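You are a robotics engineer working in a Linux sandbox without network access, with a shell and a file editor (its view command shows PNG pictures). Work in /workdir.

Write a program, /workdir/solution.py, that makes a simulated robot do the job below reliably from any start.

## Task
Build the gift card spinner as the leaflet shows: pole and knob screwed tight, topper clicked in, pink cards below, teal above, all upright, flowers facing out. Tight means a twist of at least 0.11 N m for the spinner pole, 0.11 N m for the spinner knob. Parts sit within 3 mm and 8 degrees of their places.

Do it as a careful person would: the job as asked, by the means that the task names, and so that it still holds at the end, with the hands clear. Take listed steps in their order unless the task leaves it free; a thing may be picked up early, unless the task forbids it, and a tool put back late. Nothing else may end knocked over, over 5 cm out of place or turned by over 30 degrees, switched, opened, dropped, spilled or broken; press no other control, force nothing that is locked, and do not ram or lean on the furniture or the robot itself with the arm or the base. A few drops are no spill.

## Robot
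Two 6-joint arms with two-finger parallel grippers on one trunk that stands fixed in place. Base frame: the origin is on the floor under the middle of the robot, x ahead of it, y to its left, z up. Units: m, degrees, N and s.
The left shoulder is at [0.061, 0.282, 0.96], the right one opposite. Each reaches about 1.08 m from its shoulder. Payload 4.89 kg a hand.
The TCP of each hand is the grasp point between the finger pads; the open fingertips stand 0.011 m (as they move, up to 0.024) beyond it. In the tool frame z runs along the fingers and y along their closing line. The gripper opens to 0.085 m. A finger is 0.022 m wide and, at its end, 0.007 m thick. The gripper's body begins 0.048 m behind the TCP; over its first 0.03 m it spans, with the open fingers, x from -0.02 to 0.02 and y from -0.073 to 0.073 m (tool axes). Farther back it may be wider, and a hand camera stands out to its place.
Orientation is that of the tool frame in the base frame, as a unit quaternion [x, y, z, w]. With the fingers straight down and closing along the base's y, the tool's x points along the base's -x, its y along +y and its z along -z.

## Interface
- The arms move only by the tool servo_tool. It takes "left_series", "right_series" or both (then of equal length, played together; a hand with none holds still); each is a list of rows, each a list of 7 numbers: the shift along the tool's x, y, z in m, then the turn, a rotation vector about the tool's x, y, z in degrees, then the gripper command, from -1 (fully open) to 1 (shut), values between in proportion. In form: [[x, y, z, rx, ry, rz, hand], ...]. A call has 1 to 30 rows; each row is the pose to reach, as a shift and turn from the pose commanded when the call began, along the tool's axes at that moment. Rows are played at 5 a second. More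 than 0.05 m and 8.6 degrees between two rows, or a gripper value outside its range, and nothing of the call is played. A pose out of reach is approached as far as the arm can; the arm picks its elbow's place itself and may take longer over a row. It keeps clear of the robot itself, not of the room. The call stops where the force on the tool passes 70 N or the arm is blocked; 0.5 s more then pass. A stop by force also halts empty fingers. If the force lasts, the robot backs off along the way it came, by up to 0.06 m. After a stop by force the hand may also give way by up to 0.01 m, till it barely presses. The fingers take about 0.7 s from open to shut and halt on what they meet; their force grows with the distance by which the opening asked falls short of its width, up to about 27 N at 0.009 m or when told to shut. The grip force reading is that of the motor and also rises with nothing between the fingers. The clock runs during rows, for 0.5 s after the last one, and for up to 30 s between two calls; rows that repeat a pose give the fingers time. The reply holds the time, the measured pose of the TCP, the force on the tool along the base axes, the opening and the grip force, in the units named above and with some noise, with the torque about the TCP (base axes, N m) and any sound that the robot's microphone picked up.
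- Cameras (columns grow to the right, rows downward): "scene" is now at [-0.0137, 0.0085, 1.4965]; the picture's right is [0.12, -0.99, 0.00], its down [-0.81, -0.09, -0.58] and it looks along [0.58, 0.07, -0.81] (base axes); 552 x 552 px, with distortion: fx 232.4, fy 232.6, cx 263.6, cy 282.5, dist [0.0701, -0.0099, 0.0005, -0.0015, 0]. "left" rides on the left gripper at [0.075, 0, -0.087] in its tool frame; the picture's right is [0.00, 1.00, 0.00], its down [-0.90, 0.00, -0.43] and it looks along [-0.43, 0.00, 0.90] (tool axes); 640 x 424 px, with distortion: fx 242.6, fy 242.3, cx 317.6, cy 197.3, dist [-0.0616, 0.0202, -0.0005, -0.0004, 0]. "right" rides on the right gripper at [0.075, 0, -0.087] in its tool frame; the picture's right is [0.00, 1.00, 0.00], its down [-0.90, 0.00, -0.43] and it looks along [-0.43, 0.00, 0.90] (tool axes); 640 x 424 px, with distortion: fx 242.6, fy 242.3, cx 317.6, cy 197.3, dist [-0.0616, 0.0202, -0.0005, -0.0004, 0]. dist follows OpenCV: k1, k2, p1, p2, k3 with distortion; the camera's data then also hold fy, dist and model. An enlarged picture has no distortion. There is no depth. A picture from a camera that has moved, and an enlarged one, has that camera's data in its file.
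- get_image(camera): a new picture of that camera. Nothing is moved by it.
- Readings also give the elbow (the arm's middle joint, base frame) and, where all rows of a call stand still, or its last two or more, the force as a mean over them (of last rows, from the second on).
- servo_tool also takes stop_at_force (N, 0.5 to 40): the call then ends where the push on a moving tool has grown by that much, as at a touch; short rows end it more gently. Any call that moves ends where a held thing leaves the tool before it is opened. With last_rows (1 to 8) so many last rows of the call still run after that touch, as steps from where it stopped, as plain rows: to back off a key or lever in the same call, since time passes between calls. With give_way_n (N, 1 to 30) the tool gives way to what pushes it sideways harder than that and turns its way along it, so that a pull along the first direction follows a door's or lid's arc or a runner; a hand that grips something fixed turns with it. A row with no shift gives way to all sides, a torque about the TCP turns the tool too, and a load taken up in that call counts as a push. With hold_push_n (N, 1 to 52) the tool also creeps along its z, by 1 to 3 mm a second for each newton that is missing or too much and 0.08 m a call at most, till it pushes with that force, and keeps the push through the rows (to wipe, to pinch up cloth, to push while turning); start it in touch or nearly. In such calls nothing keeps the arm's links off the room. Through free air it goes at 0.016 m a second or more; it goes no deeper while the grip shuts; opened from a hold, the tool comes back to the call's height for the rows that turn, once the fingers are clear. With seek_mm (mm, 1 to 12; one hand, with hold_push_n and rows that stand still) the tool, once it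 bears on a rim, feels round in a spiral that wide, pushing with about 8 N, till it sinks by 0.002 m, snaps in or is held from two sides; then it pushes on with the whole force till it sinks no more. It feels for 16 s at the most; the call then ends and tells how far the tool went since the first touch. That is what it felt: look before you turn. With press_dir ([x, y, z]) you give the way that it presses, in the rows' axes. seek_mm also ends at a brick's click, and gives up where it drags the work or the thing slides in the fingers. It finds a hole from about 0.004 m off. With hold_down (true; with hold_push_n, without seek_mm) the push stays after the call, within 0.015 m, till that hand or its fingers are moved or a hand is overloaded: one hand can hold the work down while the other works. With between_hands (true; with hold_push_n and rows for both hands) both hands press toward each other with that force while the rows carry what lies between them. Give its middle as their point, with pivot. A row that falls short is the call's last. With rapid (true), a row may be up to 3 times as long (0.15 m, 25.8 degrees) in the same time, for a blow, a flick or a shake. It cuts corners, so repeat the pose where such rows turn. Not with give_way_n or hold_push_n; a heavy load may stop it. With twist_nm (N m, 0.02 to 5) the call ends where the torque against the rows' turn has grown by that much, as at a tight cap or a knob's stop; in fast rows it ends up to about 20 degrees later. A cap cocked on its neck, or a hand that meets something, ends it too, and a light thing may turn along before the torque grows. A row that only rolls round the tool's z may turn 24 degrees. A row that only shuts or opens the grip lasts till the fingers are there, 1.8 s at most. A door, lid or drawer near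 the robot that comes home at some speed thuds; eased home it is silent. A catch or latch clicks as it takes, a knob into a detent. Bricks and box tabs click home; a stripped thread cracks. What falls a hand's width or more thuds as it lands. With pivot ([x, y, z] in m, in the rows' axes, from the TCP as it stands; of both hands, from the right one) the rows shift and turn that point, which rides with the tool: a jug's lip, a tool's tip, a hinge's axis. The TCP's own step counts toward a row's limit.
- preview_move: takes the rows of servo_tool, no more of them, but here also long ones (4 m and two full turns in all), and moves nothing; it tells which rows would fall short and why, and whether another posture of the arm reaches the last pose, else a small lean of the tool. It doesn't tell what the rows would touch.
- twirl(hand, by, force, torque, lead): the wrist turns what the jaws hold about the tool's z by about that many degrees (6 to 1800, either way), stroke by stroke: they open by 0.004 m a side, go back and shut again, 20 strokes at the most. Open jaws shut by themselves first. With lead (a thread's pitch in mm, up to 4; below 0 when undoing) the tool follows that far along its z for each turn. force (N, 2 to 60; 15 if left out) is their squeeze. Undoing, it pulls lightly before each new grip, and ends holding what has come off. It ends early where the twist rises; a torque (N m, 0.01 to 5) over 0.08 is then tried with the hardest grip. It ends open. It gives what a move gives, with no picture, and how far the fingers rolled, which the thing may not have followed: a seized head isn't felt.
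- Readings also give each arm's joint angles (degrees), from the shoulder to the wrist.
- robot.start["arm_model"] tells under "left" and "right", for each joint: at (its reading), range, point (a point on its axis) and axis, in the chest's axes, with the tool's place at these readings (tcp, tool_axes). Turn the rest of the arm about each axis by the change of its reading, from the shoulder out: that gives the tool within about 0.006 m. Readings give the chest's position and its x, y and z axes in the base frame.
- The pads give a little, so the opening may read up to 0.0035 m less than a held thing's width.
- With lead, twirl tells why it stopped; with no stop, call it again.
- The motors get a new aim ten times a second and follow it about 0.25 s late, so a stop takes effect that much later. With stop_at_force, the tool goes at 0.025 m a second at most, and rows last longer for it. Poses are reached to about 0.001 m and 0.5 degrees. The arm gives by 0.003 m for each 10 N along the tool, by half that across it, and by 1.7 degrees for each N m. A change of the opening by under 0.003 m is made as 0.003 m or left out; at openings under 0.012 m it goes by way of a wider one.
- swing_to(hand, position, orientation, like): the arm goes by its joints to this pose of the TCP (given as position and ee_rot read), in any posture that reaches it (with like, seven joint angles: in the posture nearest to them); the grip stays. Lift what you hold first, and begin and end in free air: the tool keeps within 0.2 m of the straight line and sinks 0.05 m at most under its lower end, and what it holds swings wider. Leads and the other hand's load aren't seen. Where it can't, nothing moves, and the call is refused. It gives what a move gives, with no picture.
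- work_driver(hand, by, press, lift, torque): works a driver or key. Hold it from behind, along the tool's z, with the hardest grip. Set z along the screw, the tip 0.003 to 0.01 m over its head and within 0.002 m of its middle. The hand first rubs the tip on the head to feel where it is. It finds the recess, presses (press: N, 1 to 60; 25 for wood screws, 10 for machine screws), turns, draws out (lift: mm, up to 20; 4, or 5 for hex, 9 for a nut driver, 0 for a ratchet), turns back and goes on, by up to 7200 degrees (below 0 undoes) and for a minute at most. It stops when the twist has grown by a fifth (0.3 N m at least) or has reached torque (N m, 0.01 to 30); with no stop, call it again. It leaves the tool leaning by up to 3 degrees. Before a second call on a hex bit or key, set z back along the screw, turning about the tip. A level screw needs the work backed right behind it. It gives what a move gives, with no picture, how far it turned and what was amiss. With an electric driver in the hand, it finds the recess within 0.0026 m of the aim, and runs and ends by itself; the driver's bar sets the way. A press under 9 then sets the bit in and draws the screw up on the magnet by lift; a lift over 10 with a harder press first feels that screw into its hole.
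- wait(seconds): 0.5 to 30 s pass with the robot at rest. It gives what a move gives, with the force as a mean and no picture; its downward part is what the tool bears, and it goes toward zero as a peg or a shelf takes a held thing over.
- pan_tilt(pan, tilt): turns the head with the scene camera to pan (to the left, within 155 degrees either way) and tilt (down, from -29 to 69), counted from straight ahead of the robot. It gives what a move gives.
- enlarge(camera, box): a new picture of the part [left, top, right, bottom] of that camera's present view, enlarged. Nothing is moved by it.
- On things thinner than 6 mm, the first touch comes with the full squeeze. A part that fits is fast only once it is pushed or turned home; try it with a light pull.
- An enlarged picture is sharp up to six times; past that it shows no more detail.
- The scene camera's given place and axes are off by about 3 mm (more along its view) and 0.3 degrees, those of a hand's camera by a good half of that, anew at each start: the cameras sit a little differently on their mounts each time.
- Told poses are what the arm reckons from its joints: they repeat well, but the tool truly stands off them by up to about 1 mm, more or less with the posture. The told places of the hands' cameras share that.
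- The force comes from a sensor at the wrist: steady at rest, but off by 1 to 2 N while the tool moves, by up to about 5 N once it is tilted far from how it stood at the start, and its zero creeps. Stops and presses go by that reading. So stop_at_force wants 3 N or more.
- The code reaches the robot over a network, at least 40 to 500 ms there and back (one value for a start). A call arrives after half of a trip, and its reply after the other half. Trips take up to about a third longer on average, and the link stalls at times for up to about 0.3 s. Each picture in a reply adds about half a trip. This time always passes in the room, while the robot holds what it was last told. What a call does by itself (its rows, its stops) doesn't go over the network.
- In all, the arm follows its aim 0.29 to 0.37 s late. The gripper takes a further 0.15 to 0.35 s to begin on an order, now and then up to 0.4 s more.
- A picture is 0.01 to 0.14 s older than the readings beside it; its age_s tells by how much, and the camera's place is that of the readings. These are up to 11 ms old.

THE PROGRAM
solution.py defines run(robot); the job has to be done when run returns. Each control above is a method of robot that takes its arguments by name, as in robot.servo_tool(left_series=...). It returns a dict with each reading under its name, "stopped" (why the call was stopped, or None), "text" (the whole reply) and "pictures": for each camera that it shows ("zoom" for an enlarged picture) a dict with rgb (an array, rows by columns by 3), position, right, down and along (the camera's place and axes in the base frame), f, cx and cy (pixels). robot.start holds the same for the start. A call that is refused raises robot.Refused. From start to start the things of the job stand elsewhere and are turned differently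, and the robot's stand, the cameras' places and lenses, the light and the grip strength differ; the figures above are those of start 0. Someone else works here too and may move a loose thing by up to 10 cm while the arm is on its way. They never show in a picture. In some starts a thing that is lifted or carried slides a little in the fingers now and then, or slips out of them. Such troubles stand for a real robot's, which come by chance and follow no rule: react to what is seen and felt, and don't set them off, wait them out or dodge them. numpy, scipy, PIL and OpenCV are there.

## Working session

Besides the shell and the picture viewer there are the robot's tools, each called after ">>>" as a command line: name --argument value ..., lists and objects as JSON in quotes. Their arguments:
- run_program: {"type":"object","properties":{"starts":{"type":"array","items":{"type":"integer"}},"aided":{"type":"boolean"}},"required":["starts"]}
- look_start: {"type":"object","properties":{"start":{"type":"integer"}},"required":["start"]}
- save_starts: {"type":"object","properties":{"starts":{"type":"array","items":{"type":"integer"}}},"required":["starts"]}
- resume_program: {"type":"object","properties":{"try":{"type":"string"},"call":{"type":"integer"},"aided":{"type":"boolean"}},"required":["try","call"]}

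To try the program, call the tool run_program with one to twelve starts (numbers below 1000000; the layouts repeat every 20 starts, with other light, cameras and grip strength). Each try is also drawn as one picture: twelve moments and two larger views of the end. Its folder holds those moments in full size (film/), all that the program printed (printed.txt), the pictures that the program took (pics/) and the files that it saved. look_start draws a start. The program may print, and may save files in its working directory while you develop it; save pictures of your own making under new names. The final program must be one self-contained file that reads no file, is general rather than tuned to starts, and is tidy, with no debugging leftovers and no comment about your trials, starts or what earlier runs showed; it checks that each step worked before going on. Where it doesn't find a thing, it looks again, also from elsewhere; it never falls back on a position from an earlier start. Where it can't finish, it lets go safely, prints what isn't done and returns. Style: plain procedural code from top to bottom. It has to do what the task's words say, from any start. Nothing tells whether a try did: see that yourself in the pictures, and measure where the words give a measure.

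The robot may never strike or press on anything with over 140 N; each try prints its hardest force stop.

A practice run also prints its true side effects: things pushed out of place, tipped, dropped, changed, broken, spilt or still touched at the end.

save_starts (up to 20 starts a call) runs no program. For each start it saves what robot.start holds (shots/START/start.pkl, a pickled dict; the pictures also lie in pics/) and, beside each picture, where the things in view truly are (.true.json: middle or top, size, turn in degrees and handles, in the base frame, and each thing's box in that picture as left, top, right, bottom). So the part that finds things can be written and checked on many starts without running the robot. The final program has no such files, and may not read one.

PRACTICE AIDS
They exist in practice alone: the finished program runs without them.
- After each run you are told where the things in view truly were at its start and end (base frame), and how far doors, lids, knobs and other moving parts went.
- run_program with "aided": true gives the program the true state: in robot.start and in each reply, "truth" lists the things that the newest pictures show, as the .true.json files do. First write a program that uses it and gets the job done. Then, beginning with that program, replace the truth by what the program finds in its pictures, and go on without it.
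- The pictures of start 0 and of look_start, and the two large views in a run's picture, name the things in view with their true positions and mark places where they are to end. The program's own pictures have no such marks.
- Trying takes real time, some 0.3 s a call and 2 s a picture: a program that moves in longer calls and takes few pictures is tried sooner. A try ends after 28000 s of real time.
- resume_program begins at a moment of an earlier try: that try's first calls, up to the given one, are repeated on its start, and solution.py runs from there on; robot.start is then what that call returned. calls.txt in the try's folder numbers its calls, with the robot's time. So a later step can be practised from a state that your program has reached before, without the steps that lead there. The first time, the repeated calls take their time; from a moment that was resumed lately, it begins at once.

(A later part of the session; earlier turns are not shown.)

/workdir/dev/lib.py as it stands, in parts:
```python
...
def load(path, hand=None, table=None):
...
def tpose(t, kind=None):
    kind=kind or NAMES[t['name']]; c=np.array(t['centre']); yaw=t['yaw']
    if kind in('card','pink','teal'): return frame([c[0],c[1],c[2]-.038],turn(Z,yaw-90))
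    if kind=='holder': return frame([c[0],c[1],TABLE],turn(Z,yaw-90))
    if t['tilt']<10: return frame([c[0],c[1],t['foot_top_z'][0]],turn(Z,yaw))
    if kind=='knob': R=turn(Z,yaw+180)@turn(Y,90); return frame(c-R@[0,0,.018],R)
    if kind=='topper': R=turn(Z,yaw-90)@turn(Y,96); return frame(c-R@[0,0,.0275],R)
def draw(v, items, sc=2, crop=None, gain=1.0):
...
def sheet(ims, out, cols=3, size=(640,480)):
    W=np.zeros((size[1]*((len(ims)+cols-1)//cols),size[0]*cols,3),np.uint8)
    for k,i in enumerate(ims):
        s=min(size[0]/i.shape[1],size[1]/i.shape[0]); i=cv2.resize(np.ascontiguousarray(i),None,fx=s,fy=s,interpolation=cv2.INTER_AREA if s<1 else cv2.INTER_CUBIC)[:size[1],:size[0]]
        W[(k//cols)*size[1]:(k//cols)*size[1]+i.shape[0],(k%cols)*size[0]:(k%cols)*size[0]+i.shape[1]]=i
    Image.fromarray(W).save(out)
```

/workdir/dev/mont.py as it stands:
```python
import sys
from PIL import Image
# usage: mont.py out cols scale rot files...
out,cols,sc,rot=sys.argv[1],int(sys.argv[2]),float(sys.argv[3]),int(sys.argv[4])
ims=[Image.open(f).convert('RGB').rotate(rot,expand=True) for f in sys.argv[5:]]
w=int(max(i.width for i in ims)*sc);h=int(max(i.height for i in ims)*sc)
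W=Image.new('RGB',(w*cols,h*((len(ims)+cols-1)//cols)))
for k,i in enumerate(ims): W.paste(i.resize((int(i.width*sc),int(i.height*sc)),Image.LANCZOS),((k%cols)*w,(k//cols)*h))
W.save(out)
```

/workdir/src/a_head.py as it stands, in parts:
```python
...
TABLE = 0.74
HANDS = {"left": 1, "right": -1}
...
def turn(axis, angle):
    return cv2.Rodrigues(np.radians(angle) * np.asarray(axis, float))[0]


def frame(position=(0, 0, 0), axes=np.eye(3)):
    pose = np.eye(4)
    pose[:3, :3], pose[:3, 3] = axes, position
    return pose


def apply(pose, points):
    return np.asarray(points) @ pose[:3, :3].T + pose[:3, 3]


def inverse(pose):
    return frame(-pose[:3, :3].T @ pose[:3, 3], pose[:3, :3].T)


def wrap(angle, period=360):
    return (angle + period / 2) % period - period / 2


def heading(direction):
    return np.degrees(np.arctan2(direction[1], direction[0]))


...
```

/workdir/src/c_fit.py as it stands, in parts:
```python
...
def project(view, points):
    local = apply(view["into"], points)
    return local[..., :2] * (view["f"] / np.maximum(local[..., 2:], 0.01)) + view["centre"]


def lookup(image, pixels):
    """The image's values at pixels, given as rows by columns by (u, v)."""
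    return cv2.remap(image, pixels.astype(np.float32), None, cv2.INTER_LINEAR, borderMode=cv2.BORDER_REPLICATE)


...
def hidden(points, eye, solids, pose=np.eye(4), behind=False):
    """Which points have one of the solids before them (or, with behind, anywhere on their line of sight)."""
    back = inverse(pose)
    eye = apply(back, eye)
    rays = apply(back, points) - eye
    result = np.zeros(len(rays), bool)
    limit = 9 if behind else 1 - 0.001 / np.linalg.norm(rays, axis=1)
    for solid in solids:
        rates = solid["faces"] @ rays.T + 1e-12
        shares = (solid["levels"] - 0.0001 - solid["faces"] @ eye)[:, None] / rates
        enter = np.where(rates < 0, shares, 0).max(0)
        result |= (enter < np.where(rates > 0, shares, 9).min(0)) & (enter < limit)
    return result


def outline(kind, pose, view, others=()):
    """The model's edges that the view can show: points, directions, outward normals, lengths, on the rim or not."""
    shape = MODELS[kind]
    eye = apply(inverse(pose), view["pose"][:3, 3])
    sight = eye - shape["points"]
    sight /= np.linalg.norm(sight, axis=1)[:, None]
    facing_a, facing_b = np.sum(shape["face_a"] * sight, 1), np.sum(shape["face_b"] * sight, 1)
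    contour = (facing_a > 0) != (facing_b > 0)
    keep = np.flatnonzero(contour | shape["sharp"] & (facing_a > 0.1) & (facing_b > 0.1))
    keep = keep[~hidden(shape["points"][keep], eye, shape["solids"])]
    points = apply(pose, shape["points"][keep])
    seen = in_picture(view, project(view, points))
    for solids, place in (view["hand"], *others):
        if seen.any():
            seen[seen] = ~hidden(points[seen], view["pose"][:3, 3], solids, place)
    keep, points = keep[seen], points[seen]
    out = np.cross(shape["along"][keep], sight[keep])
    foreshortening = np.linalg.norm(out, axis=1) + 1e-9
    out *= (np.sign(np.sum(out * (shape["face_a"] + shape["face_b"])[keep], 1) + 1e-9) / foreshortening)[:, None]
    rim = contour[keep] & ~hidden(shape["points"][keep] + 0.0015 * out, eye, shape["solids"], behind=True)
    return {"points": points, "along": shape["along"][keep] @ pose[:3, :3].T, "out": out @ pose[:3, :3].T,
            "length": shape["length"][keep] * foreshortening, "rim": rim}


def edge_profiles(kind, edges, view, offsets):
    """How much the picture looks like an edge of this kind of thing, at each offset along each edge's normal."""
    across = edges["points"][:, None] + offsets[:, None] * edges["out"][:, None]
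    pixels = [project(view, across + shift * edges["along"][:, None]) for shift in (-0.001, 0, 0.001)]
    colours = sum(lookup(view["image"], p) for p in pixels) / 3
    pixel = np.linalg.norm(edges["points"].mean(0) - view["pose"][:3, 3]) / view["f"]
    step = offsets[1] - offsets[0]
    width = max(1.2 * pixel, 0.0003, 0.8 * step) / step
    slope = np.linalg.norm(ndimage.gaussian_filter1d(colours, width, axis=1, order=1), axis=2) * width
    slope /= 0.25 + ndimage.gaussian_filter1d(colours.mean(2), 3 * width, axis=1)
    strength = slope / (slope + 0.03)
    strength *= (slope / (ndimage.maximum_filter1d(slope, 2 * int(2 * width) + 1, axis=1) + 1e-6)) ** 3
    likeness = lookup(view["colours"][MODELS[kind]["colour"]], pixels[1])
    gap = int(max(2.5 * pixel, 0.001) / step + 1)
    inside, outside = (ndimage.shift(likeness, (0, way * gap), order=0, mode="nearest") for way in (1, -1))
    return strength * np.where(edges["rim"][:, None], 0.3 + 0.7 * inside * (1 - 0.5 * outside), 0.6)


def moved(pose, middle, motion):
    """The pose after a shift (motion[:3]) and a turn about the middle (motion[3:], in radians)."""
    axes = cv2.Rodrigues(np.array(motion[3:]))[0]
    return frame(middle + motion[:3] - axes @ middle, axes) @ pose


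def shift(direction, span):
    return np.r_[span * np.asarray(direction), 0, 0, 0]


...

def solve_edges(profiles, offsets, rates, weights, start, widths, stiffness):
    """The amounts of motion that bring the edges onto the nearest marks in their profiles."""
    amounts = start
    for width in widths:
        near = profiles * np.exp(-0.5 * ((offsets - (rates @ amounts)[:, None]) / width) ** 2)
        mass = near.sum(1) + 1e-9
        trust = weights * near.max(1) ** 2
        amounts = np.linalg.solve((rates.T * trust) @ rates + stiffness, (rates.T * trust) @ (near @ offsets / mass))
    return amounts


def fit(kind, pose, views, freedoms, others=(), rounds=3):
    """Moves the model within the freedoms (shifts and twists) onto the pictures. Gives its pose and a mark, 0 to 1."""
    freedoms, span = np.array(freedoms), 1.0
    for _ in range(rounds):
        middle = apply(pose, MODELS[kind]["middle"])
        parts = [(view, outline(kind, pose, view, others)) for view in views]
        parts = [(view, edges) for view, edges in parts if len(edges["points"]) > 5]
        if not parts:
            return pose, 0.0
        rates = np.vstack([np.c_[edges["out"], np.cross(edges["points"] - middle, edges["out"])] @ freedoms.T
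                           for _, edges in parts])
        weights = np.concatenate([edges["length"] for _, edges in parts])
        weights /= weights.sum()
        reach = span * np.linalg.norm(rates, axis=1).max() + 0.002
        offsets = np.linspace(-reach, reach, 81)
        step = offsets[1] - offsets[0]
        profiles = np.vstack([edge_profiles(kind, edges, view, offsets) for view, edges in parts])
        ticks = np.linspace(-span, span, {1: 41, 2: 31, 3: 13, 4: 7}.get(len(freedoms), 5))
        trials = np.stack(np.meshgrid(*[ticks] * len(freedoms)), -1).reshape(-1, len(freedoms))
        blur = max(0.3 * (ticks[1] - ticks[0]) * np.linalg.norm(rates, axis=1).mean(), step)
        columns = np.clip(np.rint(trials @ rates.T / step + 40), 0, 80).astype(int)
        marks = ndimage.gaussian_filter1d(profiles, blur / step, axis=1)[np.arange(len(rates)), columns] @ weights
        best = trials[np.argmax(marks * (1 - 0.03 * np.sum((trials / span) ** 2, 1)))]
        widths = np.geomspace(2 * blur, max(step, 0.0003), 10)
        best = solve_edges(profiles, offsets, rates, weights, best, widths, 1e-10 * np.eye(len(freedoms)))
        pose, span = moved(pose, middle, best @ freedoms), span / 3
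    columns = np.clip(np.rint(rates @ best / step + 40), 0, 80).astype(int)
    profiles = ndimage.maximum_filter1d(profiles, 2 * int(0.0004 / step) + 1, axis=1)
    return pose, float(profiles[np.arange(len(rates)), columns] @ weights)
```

View /workdir/m.png

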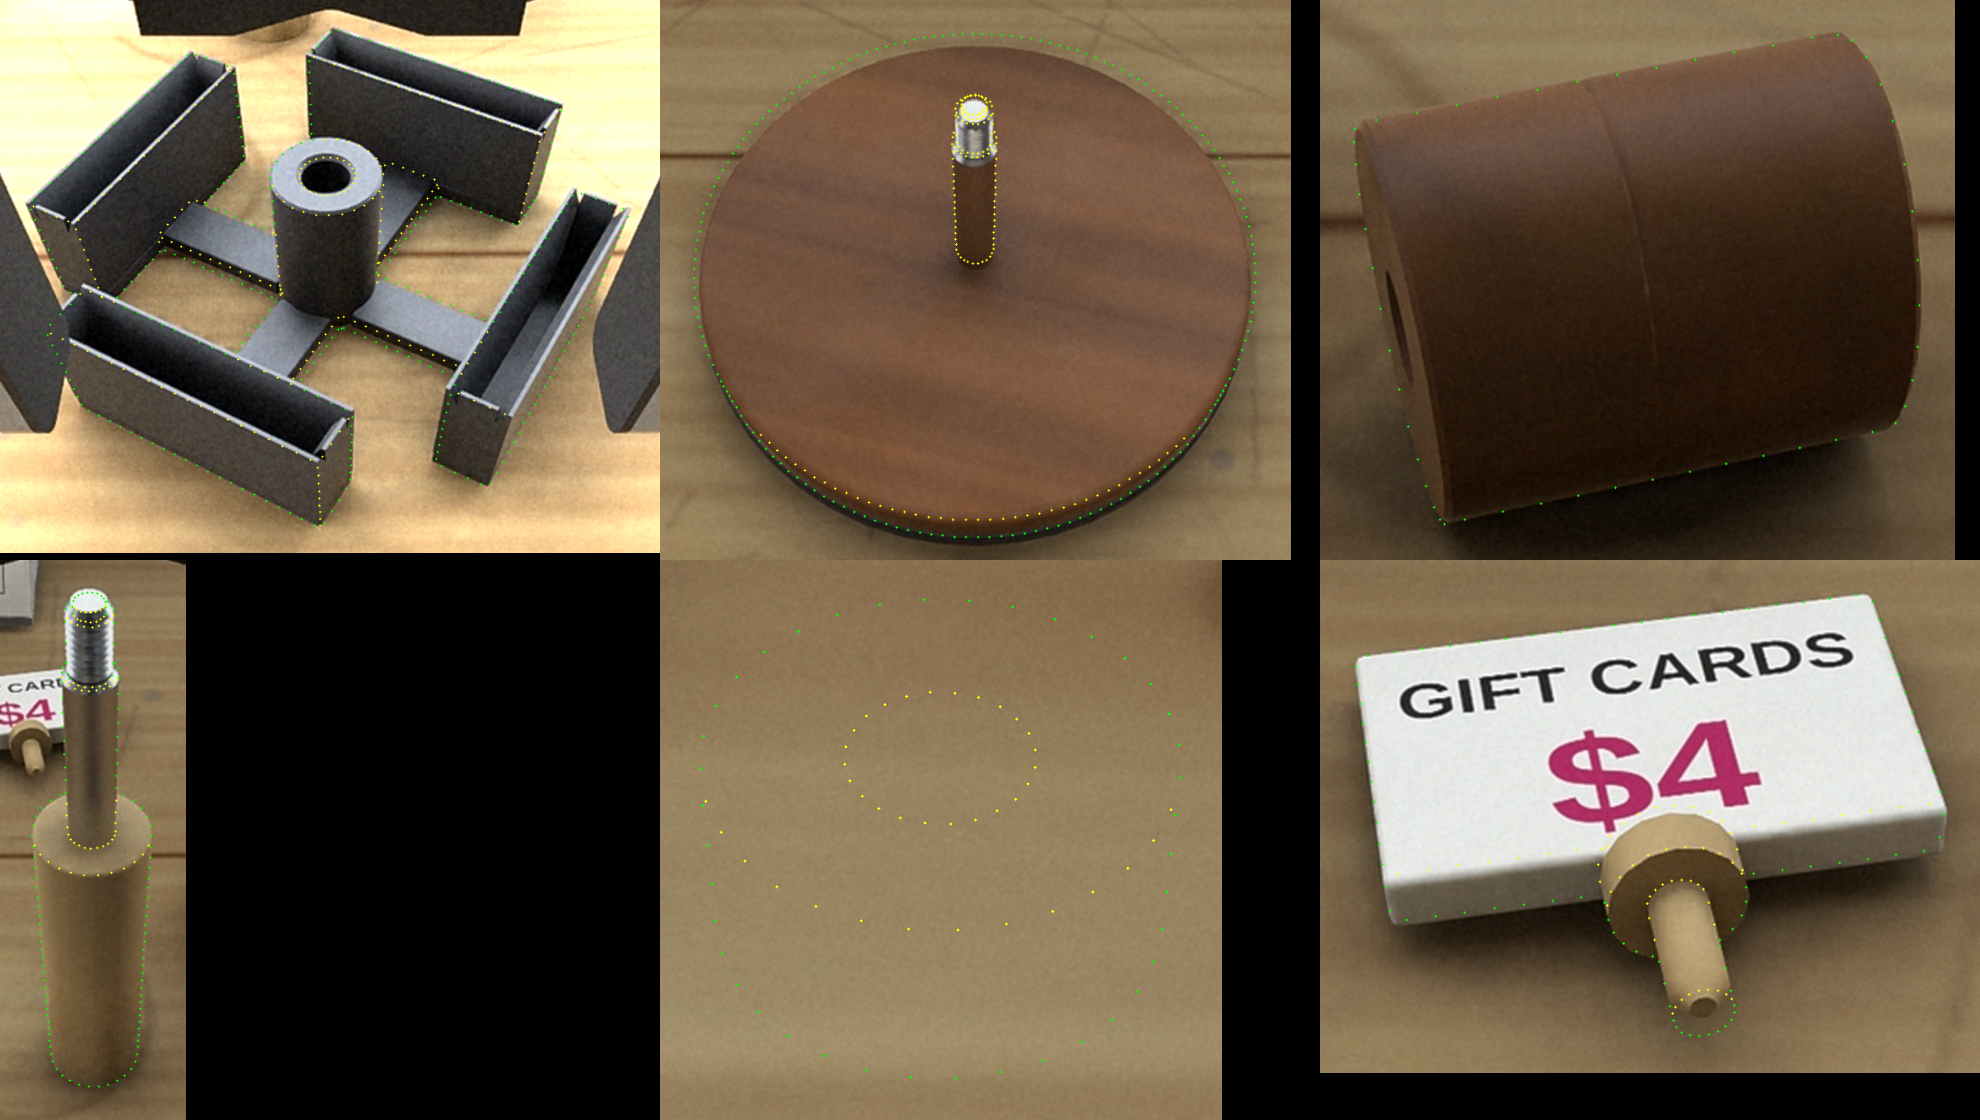

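```bash
cd /workdir && python dev/mont.py m.png 3 1.0 180 runs/009_start8/cal_left{0,1,2,3,4,5}.png && python - <<'EOF'
import json,numpy as np
from scipy.spatial.transform import Rotation as R
for i in range(6):
    d=json.load(open(f'/workdir/runs/009_start8/cal_left{i}.json'))
    print(d['f'],d['read']['left_position'],R.from_quat(d['read']['left_ee_rot']).as_euler('xyz',degrees=True).round(0),[t['centre'] for t in d['truth'] if 'foot' in t['name']])
EOF
```

```text
466.6 [0.6206, 0.0208, 0.8655] [180.   0.  15.] [[0.621, 0.021, 0.777]]
466.6 [0.6212, 0.0206, 0.8649] [180.   0. 105.] [[0.621, 0.021, 0.777]]
466.6 [0.6211, 0.0214, 0.8648] [ 180.    0. -165.] [[0.621, 0.021, 0.777]]
466.6 [0.6212, 0.021, 0.865] [180.   0. -75.] [[0.621, 0.021, 0.777]]
466.6 [0.621, 0.021, 0.95] [-180.    0. -120.] [[0.621, 0.021, 0.777]]
466.6 [0.6208, 0.0212, 0.9499] [180.   0.  60.] [[0.621, 0.021, 0.777]]
```

View /workdir/m.png

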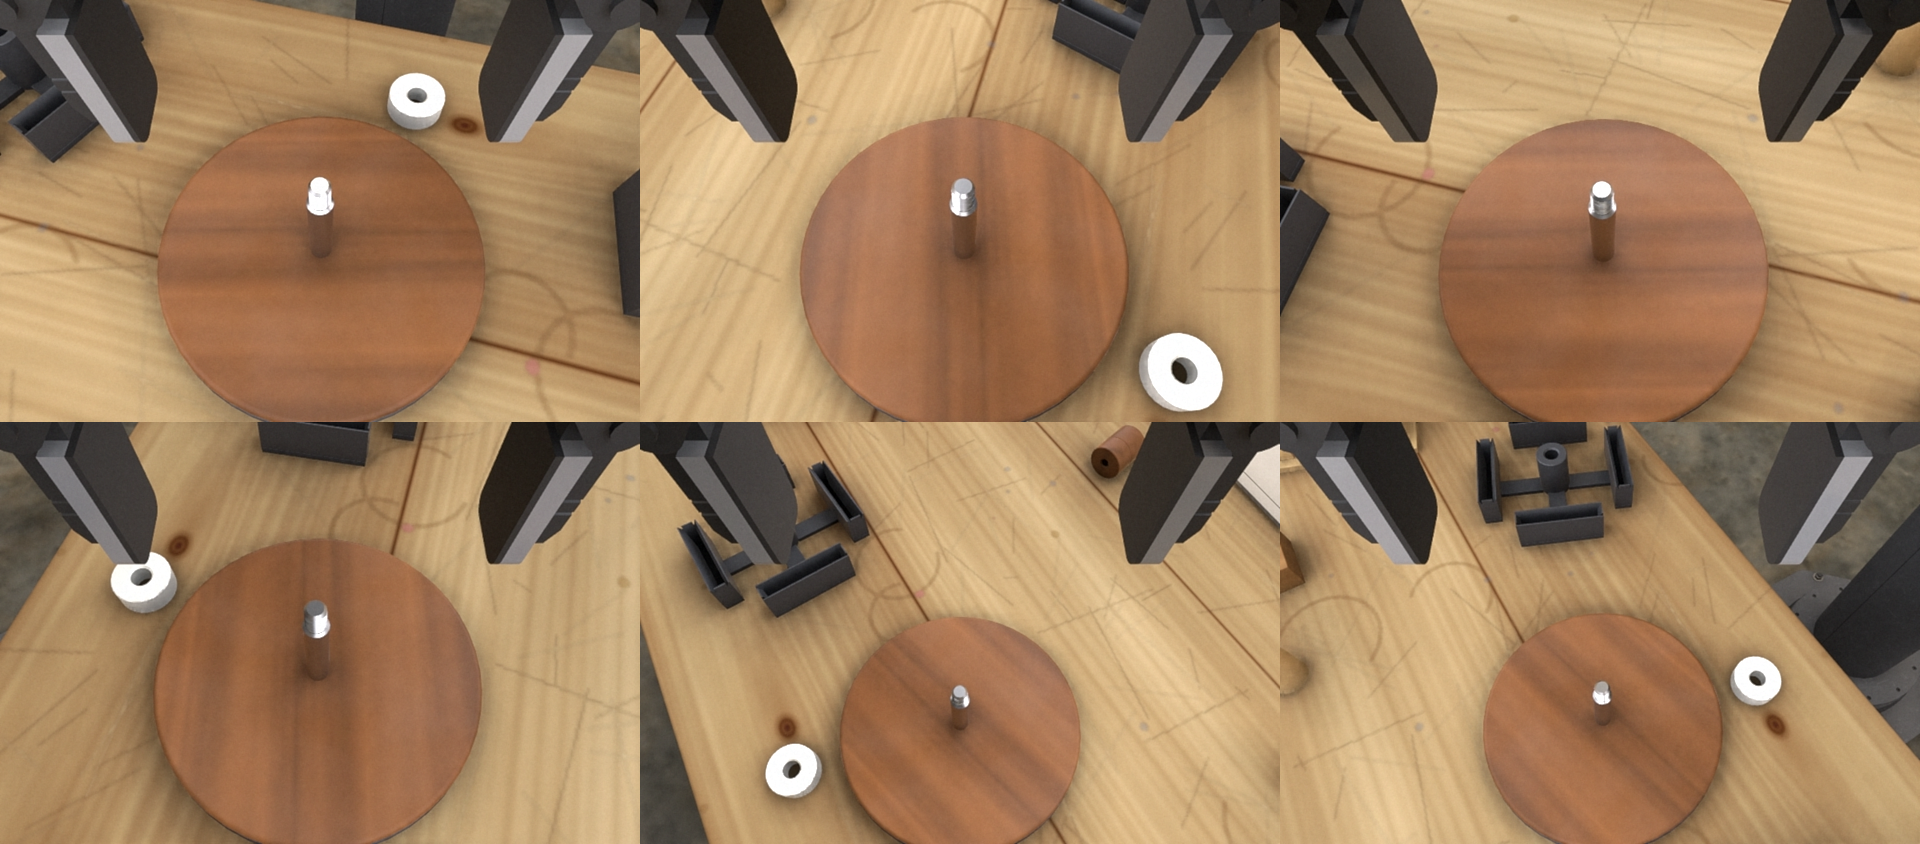

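```bash
cd /workdir && cat > src/b_models.py <<'EOF'
# ---------------------------------------------------------------- models of the things

COLOURS = ("grey", "white", "black", "pink", "teal", "brown", "pale")


def edge_samples(start, end, face_a, face_b, sharp, colour):
    """Points along an edge, with its direction, the normals of its two faces and the length that each stands for."""
    length = np.linalg.norm(end - start)
    count = max(1, round(length / 0.003))
    return [[*(start + (end - start) * share), *(end - start) / length, *face_a, *face_b, sharp, length / count,
             COLOURS.index(colour)] for share in (np.arange(count) + 0.5) / count]


def convex(colour, corners):
    hull = ConvexHull(corners)
    normals, samples = hull.equations[:, :3], []
    for i, (triangle, neighbours) in enumerate(zip(hull.simplices, hull.neighbors)):
        for k, j in enumerate(neighbours):
            if j > i and normals[i] @ normals[j] < 0.9999:
                start, end = hull.points[np.delete(triangle, k)]
                samples += edge_samples(start, end, normals[i], normals[j], normals[i] @ normals[j] < 0.75, colour)
    return {"planes": np.unique(hull.equations.round(7), axis=0), "samples": samples}


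def circle(radius, height, count=24):
    angles = np.linspace(0, 2 * np.pi, count, endpoint=False)
    radius *= 3 / (2 + np.cos(angles[1] / 2))
    return np.c_[radius * np.cos(angles), radius * np.sin(angles), np.full(count, height)]


def rod(colour, radius, low, high, bevel_low=0.0, bevel_high=0.0):
    rings = {(radius - bevel_low, low), (radius, low + bevel_low), (radius, high - bevel_high),
             (radius - bevel_high, high)}
    return convex(colour, np.vstack([circle(*ring, 64 if radius > 0.05 else 24) for ring in sorted(rings)]))


def slab(colour, depth, width, low, high, pose=np.eye(4)):
    return convex(colour, apply(pose, list(itertools.product((-depth / 2, depth / 2), (-width / 2, width / 2),
                                                             (low, high)))))


def hole(radius, height, facing):
    rim = circle(radius, height)
    return {"samples": [edge_samples(a, b, facing, facing, True, "black")[0] for a, b in zip(rim, np.roll(rim, 1, 0))]}


def model(pieces, stances, period):
    """Stances are the ways in which the thing can rest: name -> (turn about its y, height of its origin).
    The period is the turn about its z after which it looks the same; 0 if it is round."""
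    samples = np.vstack([piece["samples"] for piece in pieces])
    low, high = samples[:, :3].min(0), samples[:, :3].max(0)
    return {"points": samples[:, :3], "along": samples[:, 3:6], "face_a": samples[:, 6:9], "face_b": samples[:, 9:12],
            "sharp": samples[:, 12] > 0, "length": samples[:, 13], "colour": samples[:, 14].astype(int),
            "solids": [piece["planes"] for piece in pieces if "planes" in piece], "stances": stances,
            "period": period, "middle": (low + high) / 2, "half": (high - low) / 2}


POCKETS = [frame(axes=turn(Z, 90 * i)) @ frame([0.0525, 0, 0]) for i in range(4)]
SLOTS = [frame([0.046 * (i - 1.5), 0, 0]) for i in range(4)]
CARD_STANCES = {"slotted": (0, 0.008), "face up": (-90, 0.003), "face down": (90, 0.003)}
MODELS = {
    "foot": model([rod("black", 0.075, 0, 0.003), rod("brown", 0.075, 0.003, 0.016, 0, 0.0015),
                   rod("grey", 0.005, 0.016, 0.063), rod("grey", 0.004, 0.063, 0.075, 0, 0.0012)],
                  {"upright": (0, 0)}, 0),
    "ring": model([rod("white", 0.015, 0, 0.012), hole(0.0054, 0.012, Z), hole(0.0054, 0, -Z)],
                  {"upright": (0, 0), "lying": (90, 0.015)}, 0),
    "carousel": model([rod("black", 0.012, 0, 0.034), hole(0.0054, 0.034, Z), slab("black", 0.016, 0.093, 0, 0.004),
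                       slab("black", 0.093, 0.016, 0, 0.004)]
                      + [slab("black", 0.013, 0.064, 0, 0.026, pocket) for pocket in POCKETS], {"upright": (0, 0)}, 90),
    "pole": model([rod("pale", 0.0125, 0, 0.08), rod("grey", 0.005, 0.08, 0.115),
                   rod("grey", 0.004, 0.115, 0.127, 0, 0.0012)], {"upright": (0, 0), "lying": (90, 0.0125)}, 0),
    "knob": model([rod("brown", 0.014, 0, 0.036, 0.0004, 0.0004)], {"lying": (90, 0.014), "upright": (0, 0)}, 0),
    "topper": model([slab("white", 0.006, 0.056, 0.021, 0.055), rod("pale", 0.007, 0.015, 0.021),
                     rod("pale", 0.003, 0, 0.015, 0.0015)], {"lying": (96, 0.0088)}, 180),
    "pink": model([slab("pink", 0.006, 0.056, 0, 0.076)], CARD_STANCES, 360),
    "teal": model([slab("teal", 0.006, 0.056, 0, 0.076)], CARD_STANCES, 360),
    "block": model([slab("brown", 0.044, 0.044, 0, 0.022), hole(0.0035, 0.022, Z)], {"upright": (0, 0)}, 90),
    "holder": model([slab("pale", 0.17, 0.08, 0, 0.008)] + [slab("pale", 0.014, 0.066, 0.008, 0.024, slot)
                                                           for slot in SLOTS], {"upright": (0, 0)}, 180),
}


def finger_tip(opening):
    """How far the fingertips stand beyond the TCP."""
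    return np.sqrt(0.05715 ** 2 - (opening / 2 - 0.005) ** 2) - 0.0328


def hand_model(opening):
    """What of its own gripper a hand camera has in view, as solids in the tool frame."""
    inner, tip = opening / 2, finger_tip(opening)
    pad = [(inner - 0.0005, tip - 0.04), (inner + 0.02, tip - 0.04), (inner + 0.008, tip + 0.001),
           (inner - 0.0005, tip + 0.001)]
    links = [(0.004, -0.075), (0.075, -0.075), (max(0.066, inner + 0.032), -0.052), (inner + 0.027, tip - 0.028),
             (inner + 0.003, tip - 0.028)]
    palm = [(0, -0.085), (0.04, -0.085), (0.04, -0.048), (0, -0.048)]
    return [ConvexHull([(x, side * y, z) for y, z in section for x in (-half, half)]).equations
            for section, half in ((pad, 0.012), (links, 0.02), (palm, 0.022)) for side in (1, -1)]


EOF
python - <<'EOF'
import re
p='/workdir/src/c_fit.py'; s=open(p).read()
s=s.replace('''    for solid in solids:
        rates = solid["faces"] @ rays.T + 1e-12
        shares = (solid["levels"] - 0.0001 - solid["faces"] @ eye)[:, None] / rates''','''    for planes in solids:
        rates = planes[:, :3] @ rays.T + 1e-12
        shares = -(planes @ [*eye, 1] + 0.0001)[:, None] / rates''')
s=s.replace('''"length": shape["length"][keep] * foreshortening, "rim": rim}''','''"length": shape["length"][keep] * foreshortening, "rim": rim, "colour": shape["colour"][keep]}''')
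s=s.replace('def edge_profiles(kind, edges, view, offsets):','def edge_profiles(edges, view, offsets):').replace('an edge of this kind of thing, at each offset along each edge\'s normal','each edge, at each offset along the edge\'s normal')
s=s.replace('''    likeness = lookup(view["colours"][MODELS[kind]["colour"]], pixels[1])
''','''    likeness = sum(lookup(view["colours"][COLOURS[i]], pixels[1]) * (edges["colour"] == i)[:, None]
                   for i in set(edges["colour"]))
''')
s=s.replace('edge_profiles(kind, edges, view, offsets) for','edge_profiles(edges, view, offsets) for')
open(p,'w').write(s)
p='/workdir/src/a_head.py'; s=open(p).read()
s=s.replace('from scipy.spatial.transform','from scipy.spatial import ConvexHull\nfrom scipy.spatial.transform'); open(p,'w').write(s)
EOF
cat >> src/c_fit.py <<'EOF'
def mounting_error(views, places):
    """The correction of a camera's mounting that makes the foot's places in these views agree, and what is left."""
    rows, sides = [np.c_[np.diag([0.1] * 3 + [0.06] * 3), np.zeros((6, 2))]], [np.zeros(6)]
    for view, place in zip(views, places):
        axes, local = view["pose"][:3, :3], apply(view["into"], place)
        rows.append(np.c_[axes, axes @ np.cross(np.eye(3), local).T, -np.eye(3)[:, :2]])
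        sides.append(TABLE * Z - place)
    rows, sides = np.vstack(rows), np.concatenate(sides)
    solution = np.linalg.lstsq(rows, sides, rcond=None)[0]
    return moved(np.eye(4), np.zeros(3), solution[:6]), np.abs(rows @ solution - sides)[6:].max()


EOF
cat > dev/t2.py <<'EOF'
exec(open('/workdir/dev/lib.py').read())
V={}
for s in (0,8,13):
  for h in HANDS:
    tc=load(f'runs/009_start{s}/sv_{h}2',h)['table_colour']
    V[s,h]=[load(f'runs/009_start{s}/cal_{h}{i}',h,tc) for i in range(6)]
def run(show):
  out=[]
  for (s,h),vs in V.items():
    pl=[];ms=[];ims=[]
    for v in vs:
        t=[t for t in v['truth'] if 'foot' in t['name']][0]; p=tpose(t)
        q,m=fit('foot',p,[v],[shift(X,.005),shift(Y,.005),shift(Z,.005)]); pl.append(q[:3,3]-p[:3,3]+tpose([t for t in vs[-1]['truth'] if 'foot' in t['name']][0])[:3,3]*0+p[:3,3]); ms.append(m)
        if show and s==8 and h=='left': ims.append(draw(v,[('foot',q)],3,20))
    if ims: sheet([ims[0],ims[3],ims[4]],'m.png',3,(660,660))
    if np.ptp(np.array(pl)[:,:2],axis=0).max()>.015: continue
    M,res=mounting_error(vs,pl)
    cor=np.array([apply(v['told']@M@inverse(v['told']),q) for v,q in zip(vs,pl)])
    if show: print(s,h,'t',M[:3,3]*1000,'w',np.degrees(cv2.Rodrigues(M[:3,:3])[0].ravel()),'res %.2f'%(res*1000),'mean-truth',(cor.mean(0)-p[:3,3])*1000,np.round(ms,2)); print('   ',np.round((cor-cor.mean(0))*1000,2).tolist())
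    out.append((np.mean(ms),res*1000,(cor[4:,2].mean()-cor[:4,2].mean())*1000))
  return np.mean(out,0)
print(run(True))
for r0,h0,r,bev in ((.075,.003,.075,.001),(.075,.003,.075,.002),(.075,.003,.075,.003),(.075,.004,.075,.0015),(.074,.003,.075,.0015),(.075,.003,.0745,.0015)):
    MODELS['foot']=model([rod("black", r0, 0, h0), rod("brown", r, h0, 0.016, 0, bev),rod("grey", 0.005, 0.016, 0.063), rod("grey", 0.004, 0.063, 0.075, 0, 0.0012)],{},0)
    print(r0,h0,r,bev,run(False))
EOF
python dev/t2.py
```

```text
0 left t [-2.7519 -2.3434 -3.6658] w [-0.4565  0.4244  0.2336] res 1.68 mean-truth [-0.7381  1.0003  0.0122] [0.47 0.44 0.42 0.45 0.43 0.4 ]
    [[-0.84, -0.16, -0.57], [-0.4, -0.19, -0.37], [-0.21, -0.37, -0.61], [-0.47, 0.23, -0.19], [0.55, -0.06, 0.05], [1.37, 0.55, 1.69]]
0 right t [ 1.4615  1.067  -3.0356] w [-0.2445 -0.3043 -0.1686] res 2.66 mean-truth [0.148  1.5874 0.0016] [0.43 0.39 0.45 0.47 0.4  0.39]
    [[-0.1, 0.6, 1.26], [-0.21, 0.63, 0.89], [-0.23, 0.44, 0.29], [-1.16, 0.18, -0.67], [1.34, -0.99, 0.88], [0.36, -0.86, -2.65]]
8 left t [-1.8668  1.4439 -4.7399] w [-0.2214  0.0467  0.0475] res 0.70 mean-truth [-0.3815  0.0286 -0.0064] [0.48 0.48 0.5  0.46 0.44 0.4 ]
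    [[0.16, -0.18, 0.17], [-0.11, -0.11, 0.22], [0.17, -0.14, 0.04], [-0.2, 0.02, -0.38], [-0.02, 0.11, -0.69], [-0.01, 0.29, 0.63]]
8 right t [-0.3618 -0.4439 -5.0692] w [-0.2347 -0.1231 -0.0422] res 1.65 mean-truth [ 2.2198 -0.7994 -0.0042] [0.47 0.51 0.49 0.45 0.44 0.44]
    [[-0.25, 0.03, 0.15], [-0.15, 0.21, 0.58], [-0.09, 0.38, 0.16], [0.04, 0.15, 0.3], [0.24, -0.48, 0.45], [0.21, -0.29, -1.64]]
13 left t [ 1.9341 -0.3868 -6.2416] w [-0.2953 -0.1577 -0.0956] res 1.49 mean-truth [-1.4777  0.5875 -0.0038] [0.46 0.48 0.51 0.46 0.47 0.45]
    [[-0.19, 0.19, 0.77], [0.1, -0.04, 0.54], [-0.14, 0.33, 0.44], [0.38, 0.23, -0.04], [-0.23, -0.41, -0.24], [0.07, -0.3, -1.48]]
13 right t [ 1.5129 -0.7969 -1.0115] w [-0.18    0.0752  0.0142] res 1.41 mean-truth [-0.9393  1.219   0.0006] [0.47 0.48 0.48 0.44 0.47 0.45]
    [[-0.11, 0.09, 0.73], [0.04, 0.18, 0.53], [-0.08, 0.04, 0.54], [-0.16, 0.18, 0.68], [0.2, -0.3, -1.07], [0.11, -0.19, -1.41]]
[ 0.4527  1.5982 -0.6861]
0.075 0.003 0.075 0.001 [ 0.4744  1.9564 -1.1322]
0.075 0.003 0.075 0.002 [ 0.4401  1.0078 -0.849 ]
0.075 0.003 0.075 0.003 [0.4169 1.0563 0.0365]
0.075 0.004 0.075 0.0015 [ 0.4526  1.5908 -0.7124]
0.074 0.003 0.075 0.0015 [ 0.4573  1.4865 -0.9924]
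0.075 0.003 0.0745 0.0015 [ 0.4464  1.5313 -0.4896]
```

View /workdir/m.png

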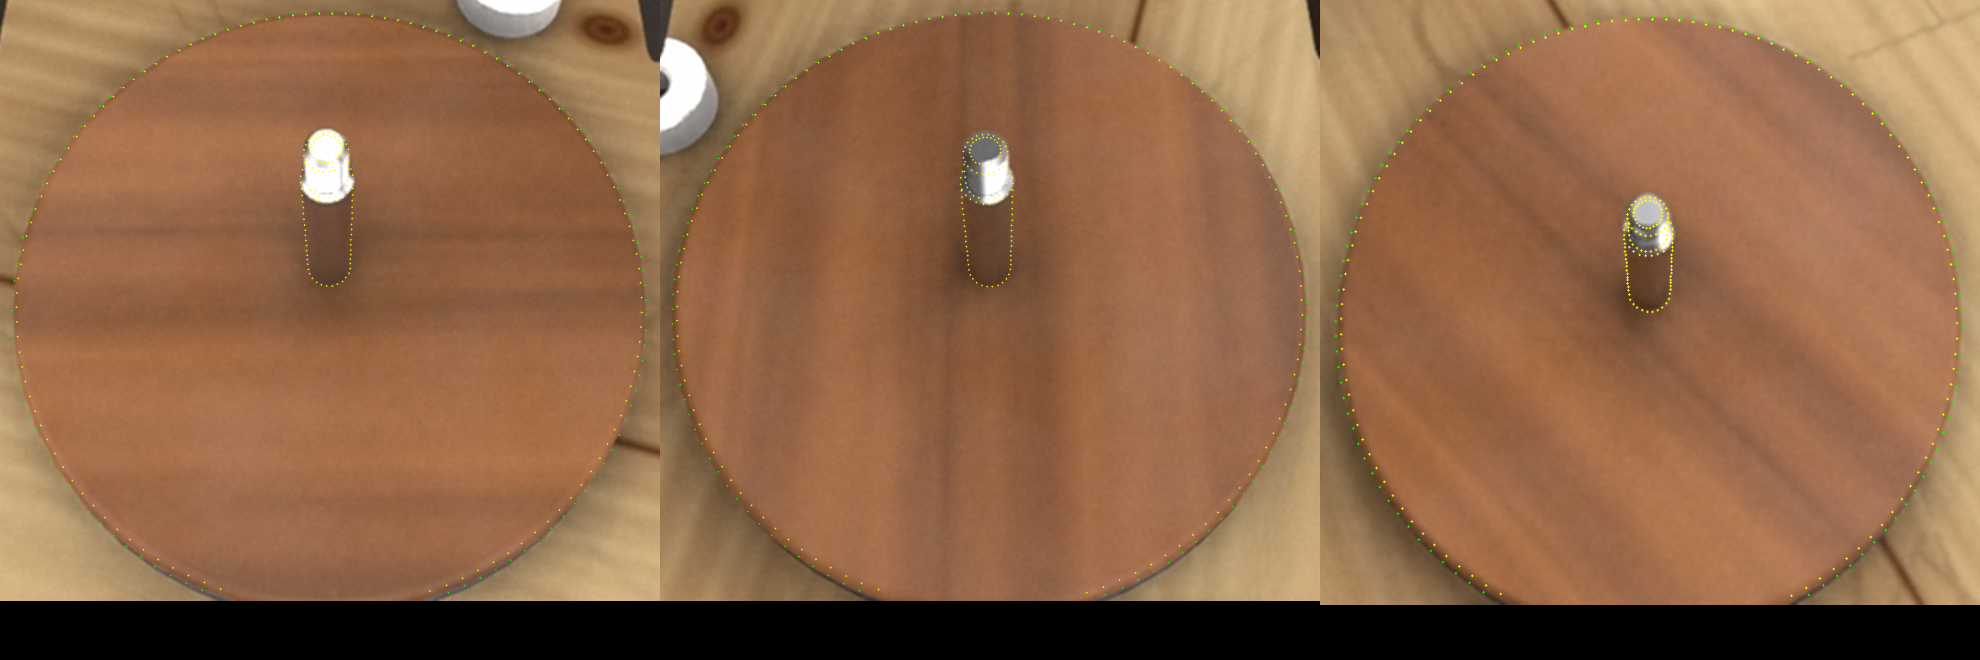

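```bash
cd /workdir && sed -i 's/normals\[i\] @ normals\[j\] < 0.75/normals[i] @ normals[j] < 0.5/' src/b_models.py && sed -i 's/^for r0,h0,r,bev in .*/for r0,h0,r,bev in ((.075,.003,.075,.001),(.075,.003,.075,.002),(.075,.003,.075,.003),(.075,.002,.075,.0015),(.074,.003,.075,.0015),(.073,.003,.075,.0015),(.074,.002,.075,.002)):/; s/return np.mean(out,0)/return np.mean(out,0)/; s/\*1000))$/*1000,M[2,3]*1000,M[1,3]*1000))/' dev/t2.py && python dev/t2.py
```

```text
0 left t [-0.7709 -2.2323 -4.2479] w [-0.4418  0.0349  0.0273] res 1.31 mean-truth [-1.1624  0.5971  0.0027] [0.55 0.55 0.56 0.5  0.49 0.49]
    [[-0.04, -0.08, 0.16], [0.31, 0.51, 0.47], [-0.11, 0.28, -0.18], [-0.23, 0.28, 0.04], [0.46, -0.69, 0.82], [-0.39, -0.3, -1.3]]
0 right t [-1.7079  0.444  -3.6384] w [-0.3833  0.3728  0.205 ] res 2.96 mean-truth [-0.1751  2.1291  0.0059] [0.54 0.53 0.54 0.54 0.47 0.46]
    [[-0.06, 0.5, 0.92], [-0.31, -0.15, 1.01], [0.27, -0.46, 1.37], [-0.13, -0.15, 0.36], [-0.4, 0.42, -2.96], [0.64, -0.16, -0.7]]
8 left t [-1.8574  1.4601 -4.5952] w [-0.2501  0.0312  0.0447] res 0.32 mean-truth [-0.5201 -0.1878 -0.0056] [0.6  0.59 0.6  0.58 0.55 0.56]
    [[-0.13, -0.11, -0.31], [-0.04, 0.03, 0.16], [0.28, -0.03, 0.06], [-0.09, -0.24, 0.11], [-0.02, 0.08, -0.24], [-0.0, 0.27, 0.22]]
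8 right t [-0.6531 -1.5739 -4.6796] w [-0.5284 -0.0576 -0.023 ] res 0.29 mean-truth [ 1.9875 -0.6777  0.0051] [0.62 0.59 0.61 0.58 0.57 0.56]
    [[-0.11, -0.23, -0.28], [0.13, 0.04, 0.22], [-0.0, 0.13, 0.06], [0.06, 0.09, -0.23], [0.06, -0.21, 0.06], [-0.13, 0.19, 0.17]]
13 left t [ 1.5947 -1.9503 -6.1122] w [-0.659  -0.0436 -0.0524] res 1.47 mean-truth [-1.4316  0.9091  0.0092] [0.59 0.6  0.66 0.58 0.57 0.52]
    [[0.08, -0.21, 0.62], [0.17, -0.33, 0.18], [-0.21, 0.13, 0.05], [0.51, 0.52, -1.47], [-0.47, -0.25, -0.33], [-0.09, 0.15, 0.95]]
13 right t [ 1.6364  0.3309 -1.9288] w [0.0784 0.0683 0.0119] res 2.75 mean-truth [-0.7685  1.6834 -0.0035] [0.62 0.63 0.6  0.59 0.6  0.58]
    [[-0.13, 0.03, 1.75], [-0.48, -0.11, 1.47], [0.21, 0.38, -0.04], [0.0, -0.49, 1.62], [0.18, 0.16, -2.75], [0.23, 0.03, -2.04]]
[ 0.5658  1.5177 -1.0116 -4.2004 -0.5869]
0.075 0.003 0.075 0.001 [ 0.5655  1.2174 -0.5934 -4.5276 -0.4815]
0.075 0.003 0.075 0.002 [ 0.565   1.2037 -0.6103 -3.577  -0.7952]
0.075 0.003 0.075 0.003 [ 0.5676  1.5715 -1.5677 -2.8922 -0.618 ]
0.075 0.002 0.075 0.0015 [ 0.5649  1.2143 -0.6078 -4.0656 -0.6548]
0.074 0.003 0.075 0.0015 [ 0.582   1.5442 -1.0327 -4.1919 -0.5598]
0.073 0.003 0.075 0.0015 [ 0.582   1.5442 -1.0327 -4.1919 -0.5598]
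0.074 0.002 0.075 0.002 [ 0.5798  1.3408 -0.9027 -3.6787 -0.7188]
```

```bash
cd /workdir && python - <<'EOF'
p='/workdir/src/c_fit.py'; s=open(p).read()
a=s.index('def solve_edges'); b=s.index('def fit(')
s=s[:a]+'''def solve_edges(profiles, offsets, rates, weights, amounts, widths):
    """The amounts of motion that bring the edges onto the nearest peaks in their profiles."""
    before, level, after = profiles[:, :-2], profiles[:, 1:-1], profiles[:, 2:]
    rows, columns = np.nonzero((level > before) & (level >= after) & (level > 0.05))
    before, level, after = before[rows, columns], level[rows, columns], after[rows, columns]
    peaks = offsets[columns + 1] + (offsets[1] - offsets[0]) * (after - before) / (4 * level - 2 * (before + after))
    for width in widths:
        misses = peaks - rates[rows] @ amounts
        near = level ** 2 * np.exp(-0.5 * (misses / width) ** 2)
        trust = weights[rows] * near ** 2 / (np.bincount(rows, near)[rows] + 1e-9)
        pulls = rates[rows].T * trust
        amounts = amounts + np.linalg.solve(pulls @ rates[rows] + 1e-10 * np.eye(len(amounts)), pulls @ misses)
    return amounts


'''+s[b:]
s=s.replace('widths, 1e-10 * np.eye(len(freedoms)))','widths)')
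open(p,'w').write(s)
EOF
python dev/t2.py
```

```text
0 left t [-0.8864 -2.2904 -4.2583] w [-0.4591  0.0533  0.0381] res 1.21 mean-truth [-1.1681  0.6045  0.0034] [0.54 0.55 0.56 0.5  0.49 0.49]
    [[-0.09, -0.04, 0.13], [0.3, 0.51, 0.47], [-0.08, 0.23, -0.2], [-0.25, 0.24, -0.01], [0.45, -0.66, 0.82], [-0.33, -0.28, -1.21]]
0 right t [-1.6914  0.7558 -3.5914] w [-0.3282  0.3752  0.2083] res 3.27 mean-truth [-0.1034  2.1051  0.0044] [0.54 0.53 0.54 0.52 0.47 0.46]
    [[-0.12, 0.44, 0.91], [-0.25, -0.15, 0.99], [0.24, -0.44, 1.49], [0.04, -0.15, 0.59], [-0.49, 0.43, -3.27], [0.58, -0.14, -0.72]]
8 left t [-1.9336  1.518  -4.6672] w [-0.2291  0.0512  0.0533] res 0.54 mean-truth [-0.5071 -0.1142 -0.006 ] [0.59 0.59 0.6  0.57 0.54 0.54]
    [[-0.11, -0.19, -0.29], [-0.06, 0.01, 0.2], [0.24, -0.09, 0.1], [-0.1, -0.21, 0.04], [0.01, 0.15, -0.53], [0.02, 0.33, 0.49]]
8 right t [-0.6133 -1.7542 -4.7493] w [-0.5649 -0.0654 -0.0248] res 0.30 mean-truth [ 2.015  -0.6723  0.0067] [0.62 0.59 0.6  0.59 0.56 0.55]
    [[-0.11, -0.22, -0.3], [0.12, 0.03, 0.17], [0.04, 0.25, -0.1], [0.11, 0.05, -0.18], [0.02, -0.28, 0.17], [-0.19, 0.16, 0.23]]
13 left t [ 1.6202 -1.984  -6.002 ] w [-0.6671 -0.0541 -0.0539] res 1.42 mean-truth [-1.487   0.89    0.0098] [0.59 0.6  0.66 0.58 0.57 0.52]
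    [[0.05, -0.21, 0.47], [0.19, -0.33, 0.13], [-0.16, 0.15, 0.01], [0.55, 0.45, -1.41], [-0.51, -0.24, -0.13], [-0.12, 0.17, 0.95]]
13 right t [ 1.7194  0.3453 -1.9061] w [0.0776 0.0473 0.0007] res 2.57 mean-truth [-0.7614  1.6496 -0.0036] [0.62 0.63 0.6  0.59 0.6  0.57]
    [[-0.16, 0.07, 1.76], [-0.47, -0.08, 1.45], [0.19, 0.39, 0.01], [-0.02, -0.45, 1.6], [0.19, 0.1, -2.57], [0.26, -0.02, -2.26]]
[ 0.564   1.5529 -1.005  -4.1957 -0.5682]
0.075 0.003 0.075 0.001 [ 0.5635  1.2096 -0.5803 -4.5047 -0.4278]
0.075 0.003 0.075 0.002 [ 0.5638  1.1935 -0.6181 -3.5761 -0.7595]
0.075 0.003 0.075 0.003 [ 0.5659  1.5595 -1.5258 -2.8791 -0.6062]
0.075 0.002 0.075 0.0015 [ 0.563   1.2052 -0.5844 -4.0631 -0.6442]
0.074 0.003 0.075 0.0015 [ 0.58    1.5651 -1.0168 -4.1836 -0.5353]
0.073 0.003 0.075 0.0015 [ 0.58    1.5651 -1.0168 -4.1836 -0.5353]
0.074 0.002 0.075 0.002 [ 0.5785  1.3827 -0.932  -3.6914 -0.6953]
```

```bash
cd /workdir && cat > dev/t3.py <<'EOF'
exec(open('/workdir/dev/lib.py').read())
rows=[]
for s,h,i in ((13,'right',0),(13,'right',4),(0,'right',0),(0,'right',4),(8,'right',0),(13,'left',3)):
    tc=load(f'runs/009_start{s}/sv_{h}2',h)['table_colour']; v=load(f'runs/009_start{s}/cal_{h}{i}',h,tc)
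    t=[t for t in v['truth'] if 'foot' in t['name']][0]; p=tpose(t)
    q,m=fit('foot',p,[v],[shift(X,.005),shift(Y,.005),shift(Z,.005)])
    a0=heading(v['pose'][:3,3]-q[:3,3])
    a=np.radians(a0+np.linspace(0,360,900)); r=np.linspace(.069,.081,121)
    P=np.stack([r[:,None]*np.cos(a),r[:,None]*np.sin(a),0*r[:,None]*a+.0145],-1)+q[:3,3]
    im=lookup(v['rgb'],project(v,P)).copy(); im[60,::12]=(0,255,0)
    e=outline('foot',q,v); off=np.linspace(-.006,.006,121); k=np.flatnonzero(e['rim']); ang=np.array([wrap(heading(x-q[:3,3])-a0-180) for x in e['points'][k]]); k=k[np.argsort(ang)]
    pr=edge_profiles(e,v,off)[k].T
    pr=cv2.resize((pr*255).astype(np.uint8),(900,121),interpolation=cv2.INTER_NEAREST)
    rows.append(np.hstack([im,np.dstack([pr]*3)]))
Image.fromarray(np.vstack(rows)).save('m.png')
EOF
python dev/t3.py
```

```text
(no output)
```

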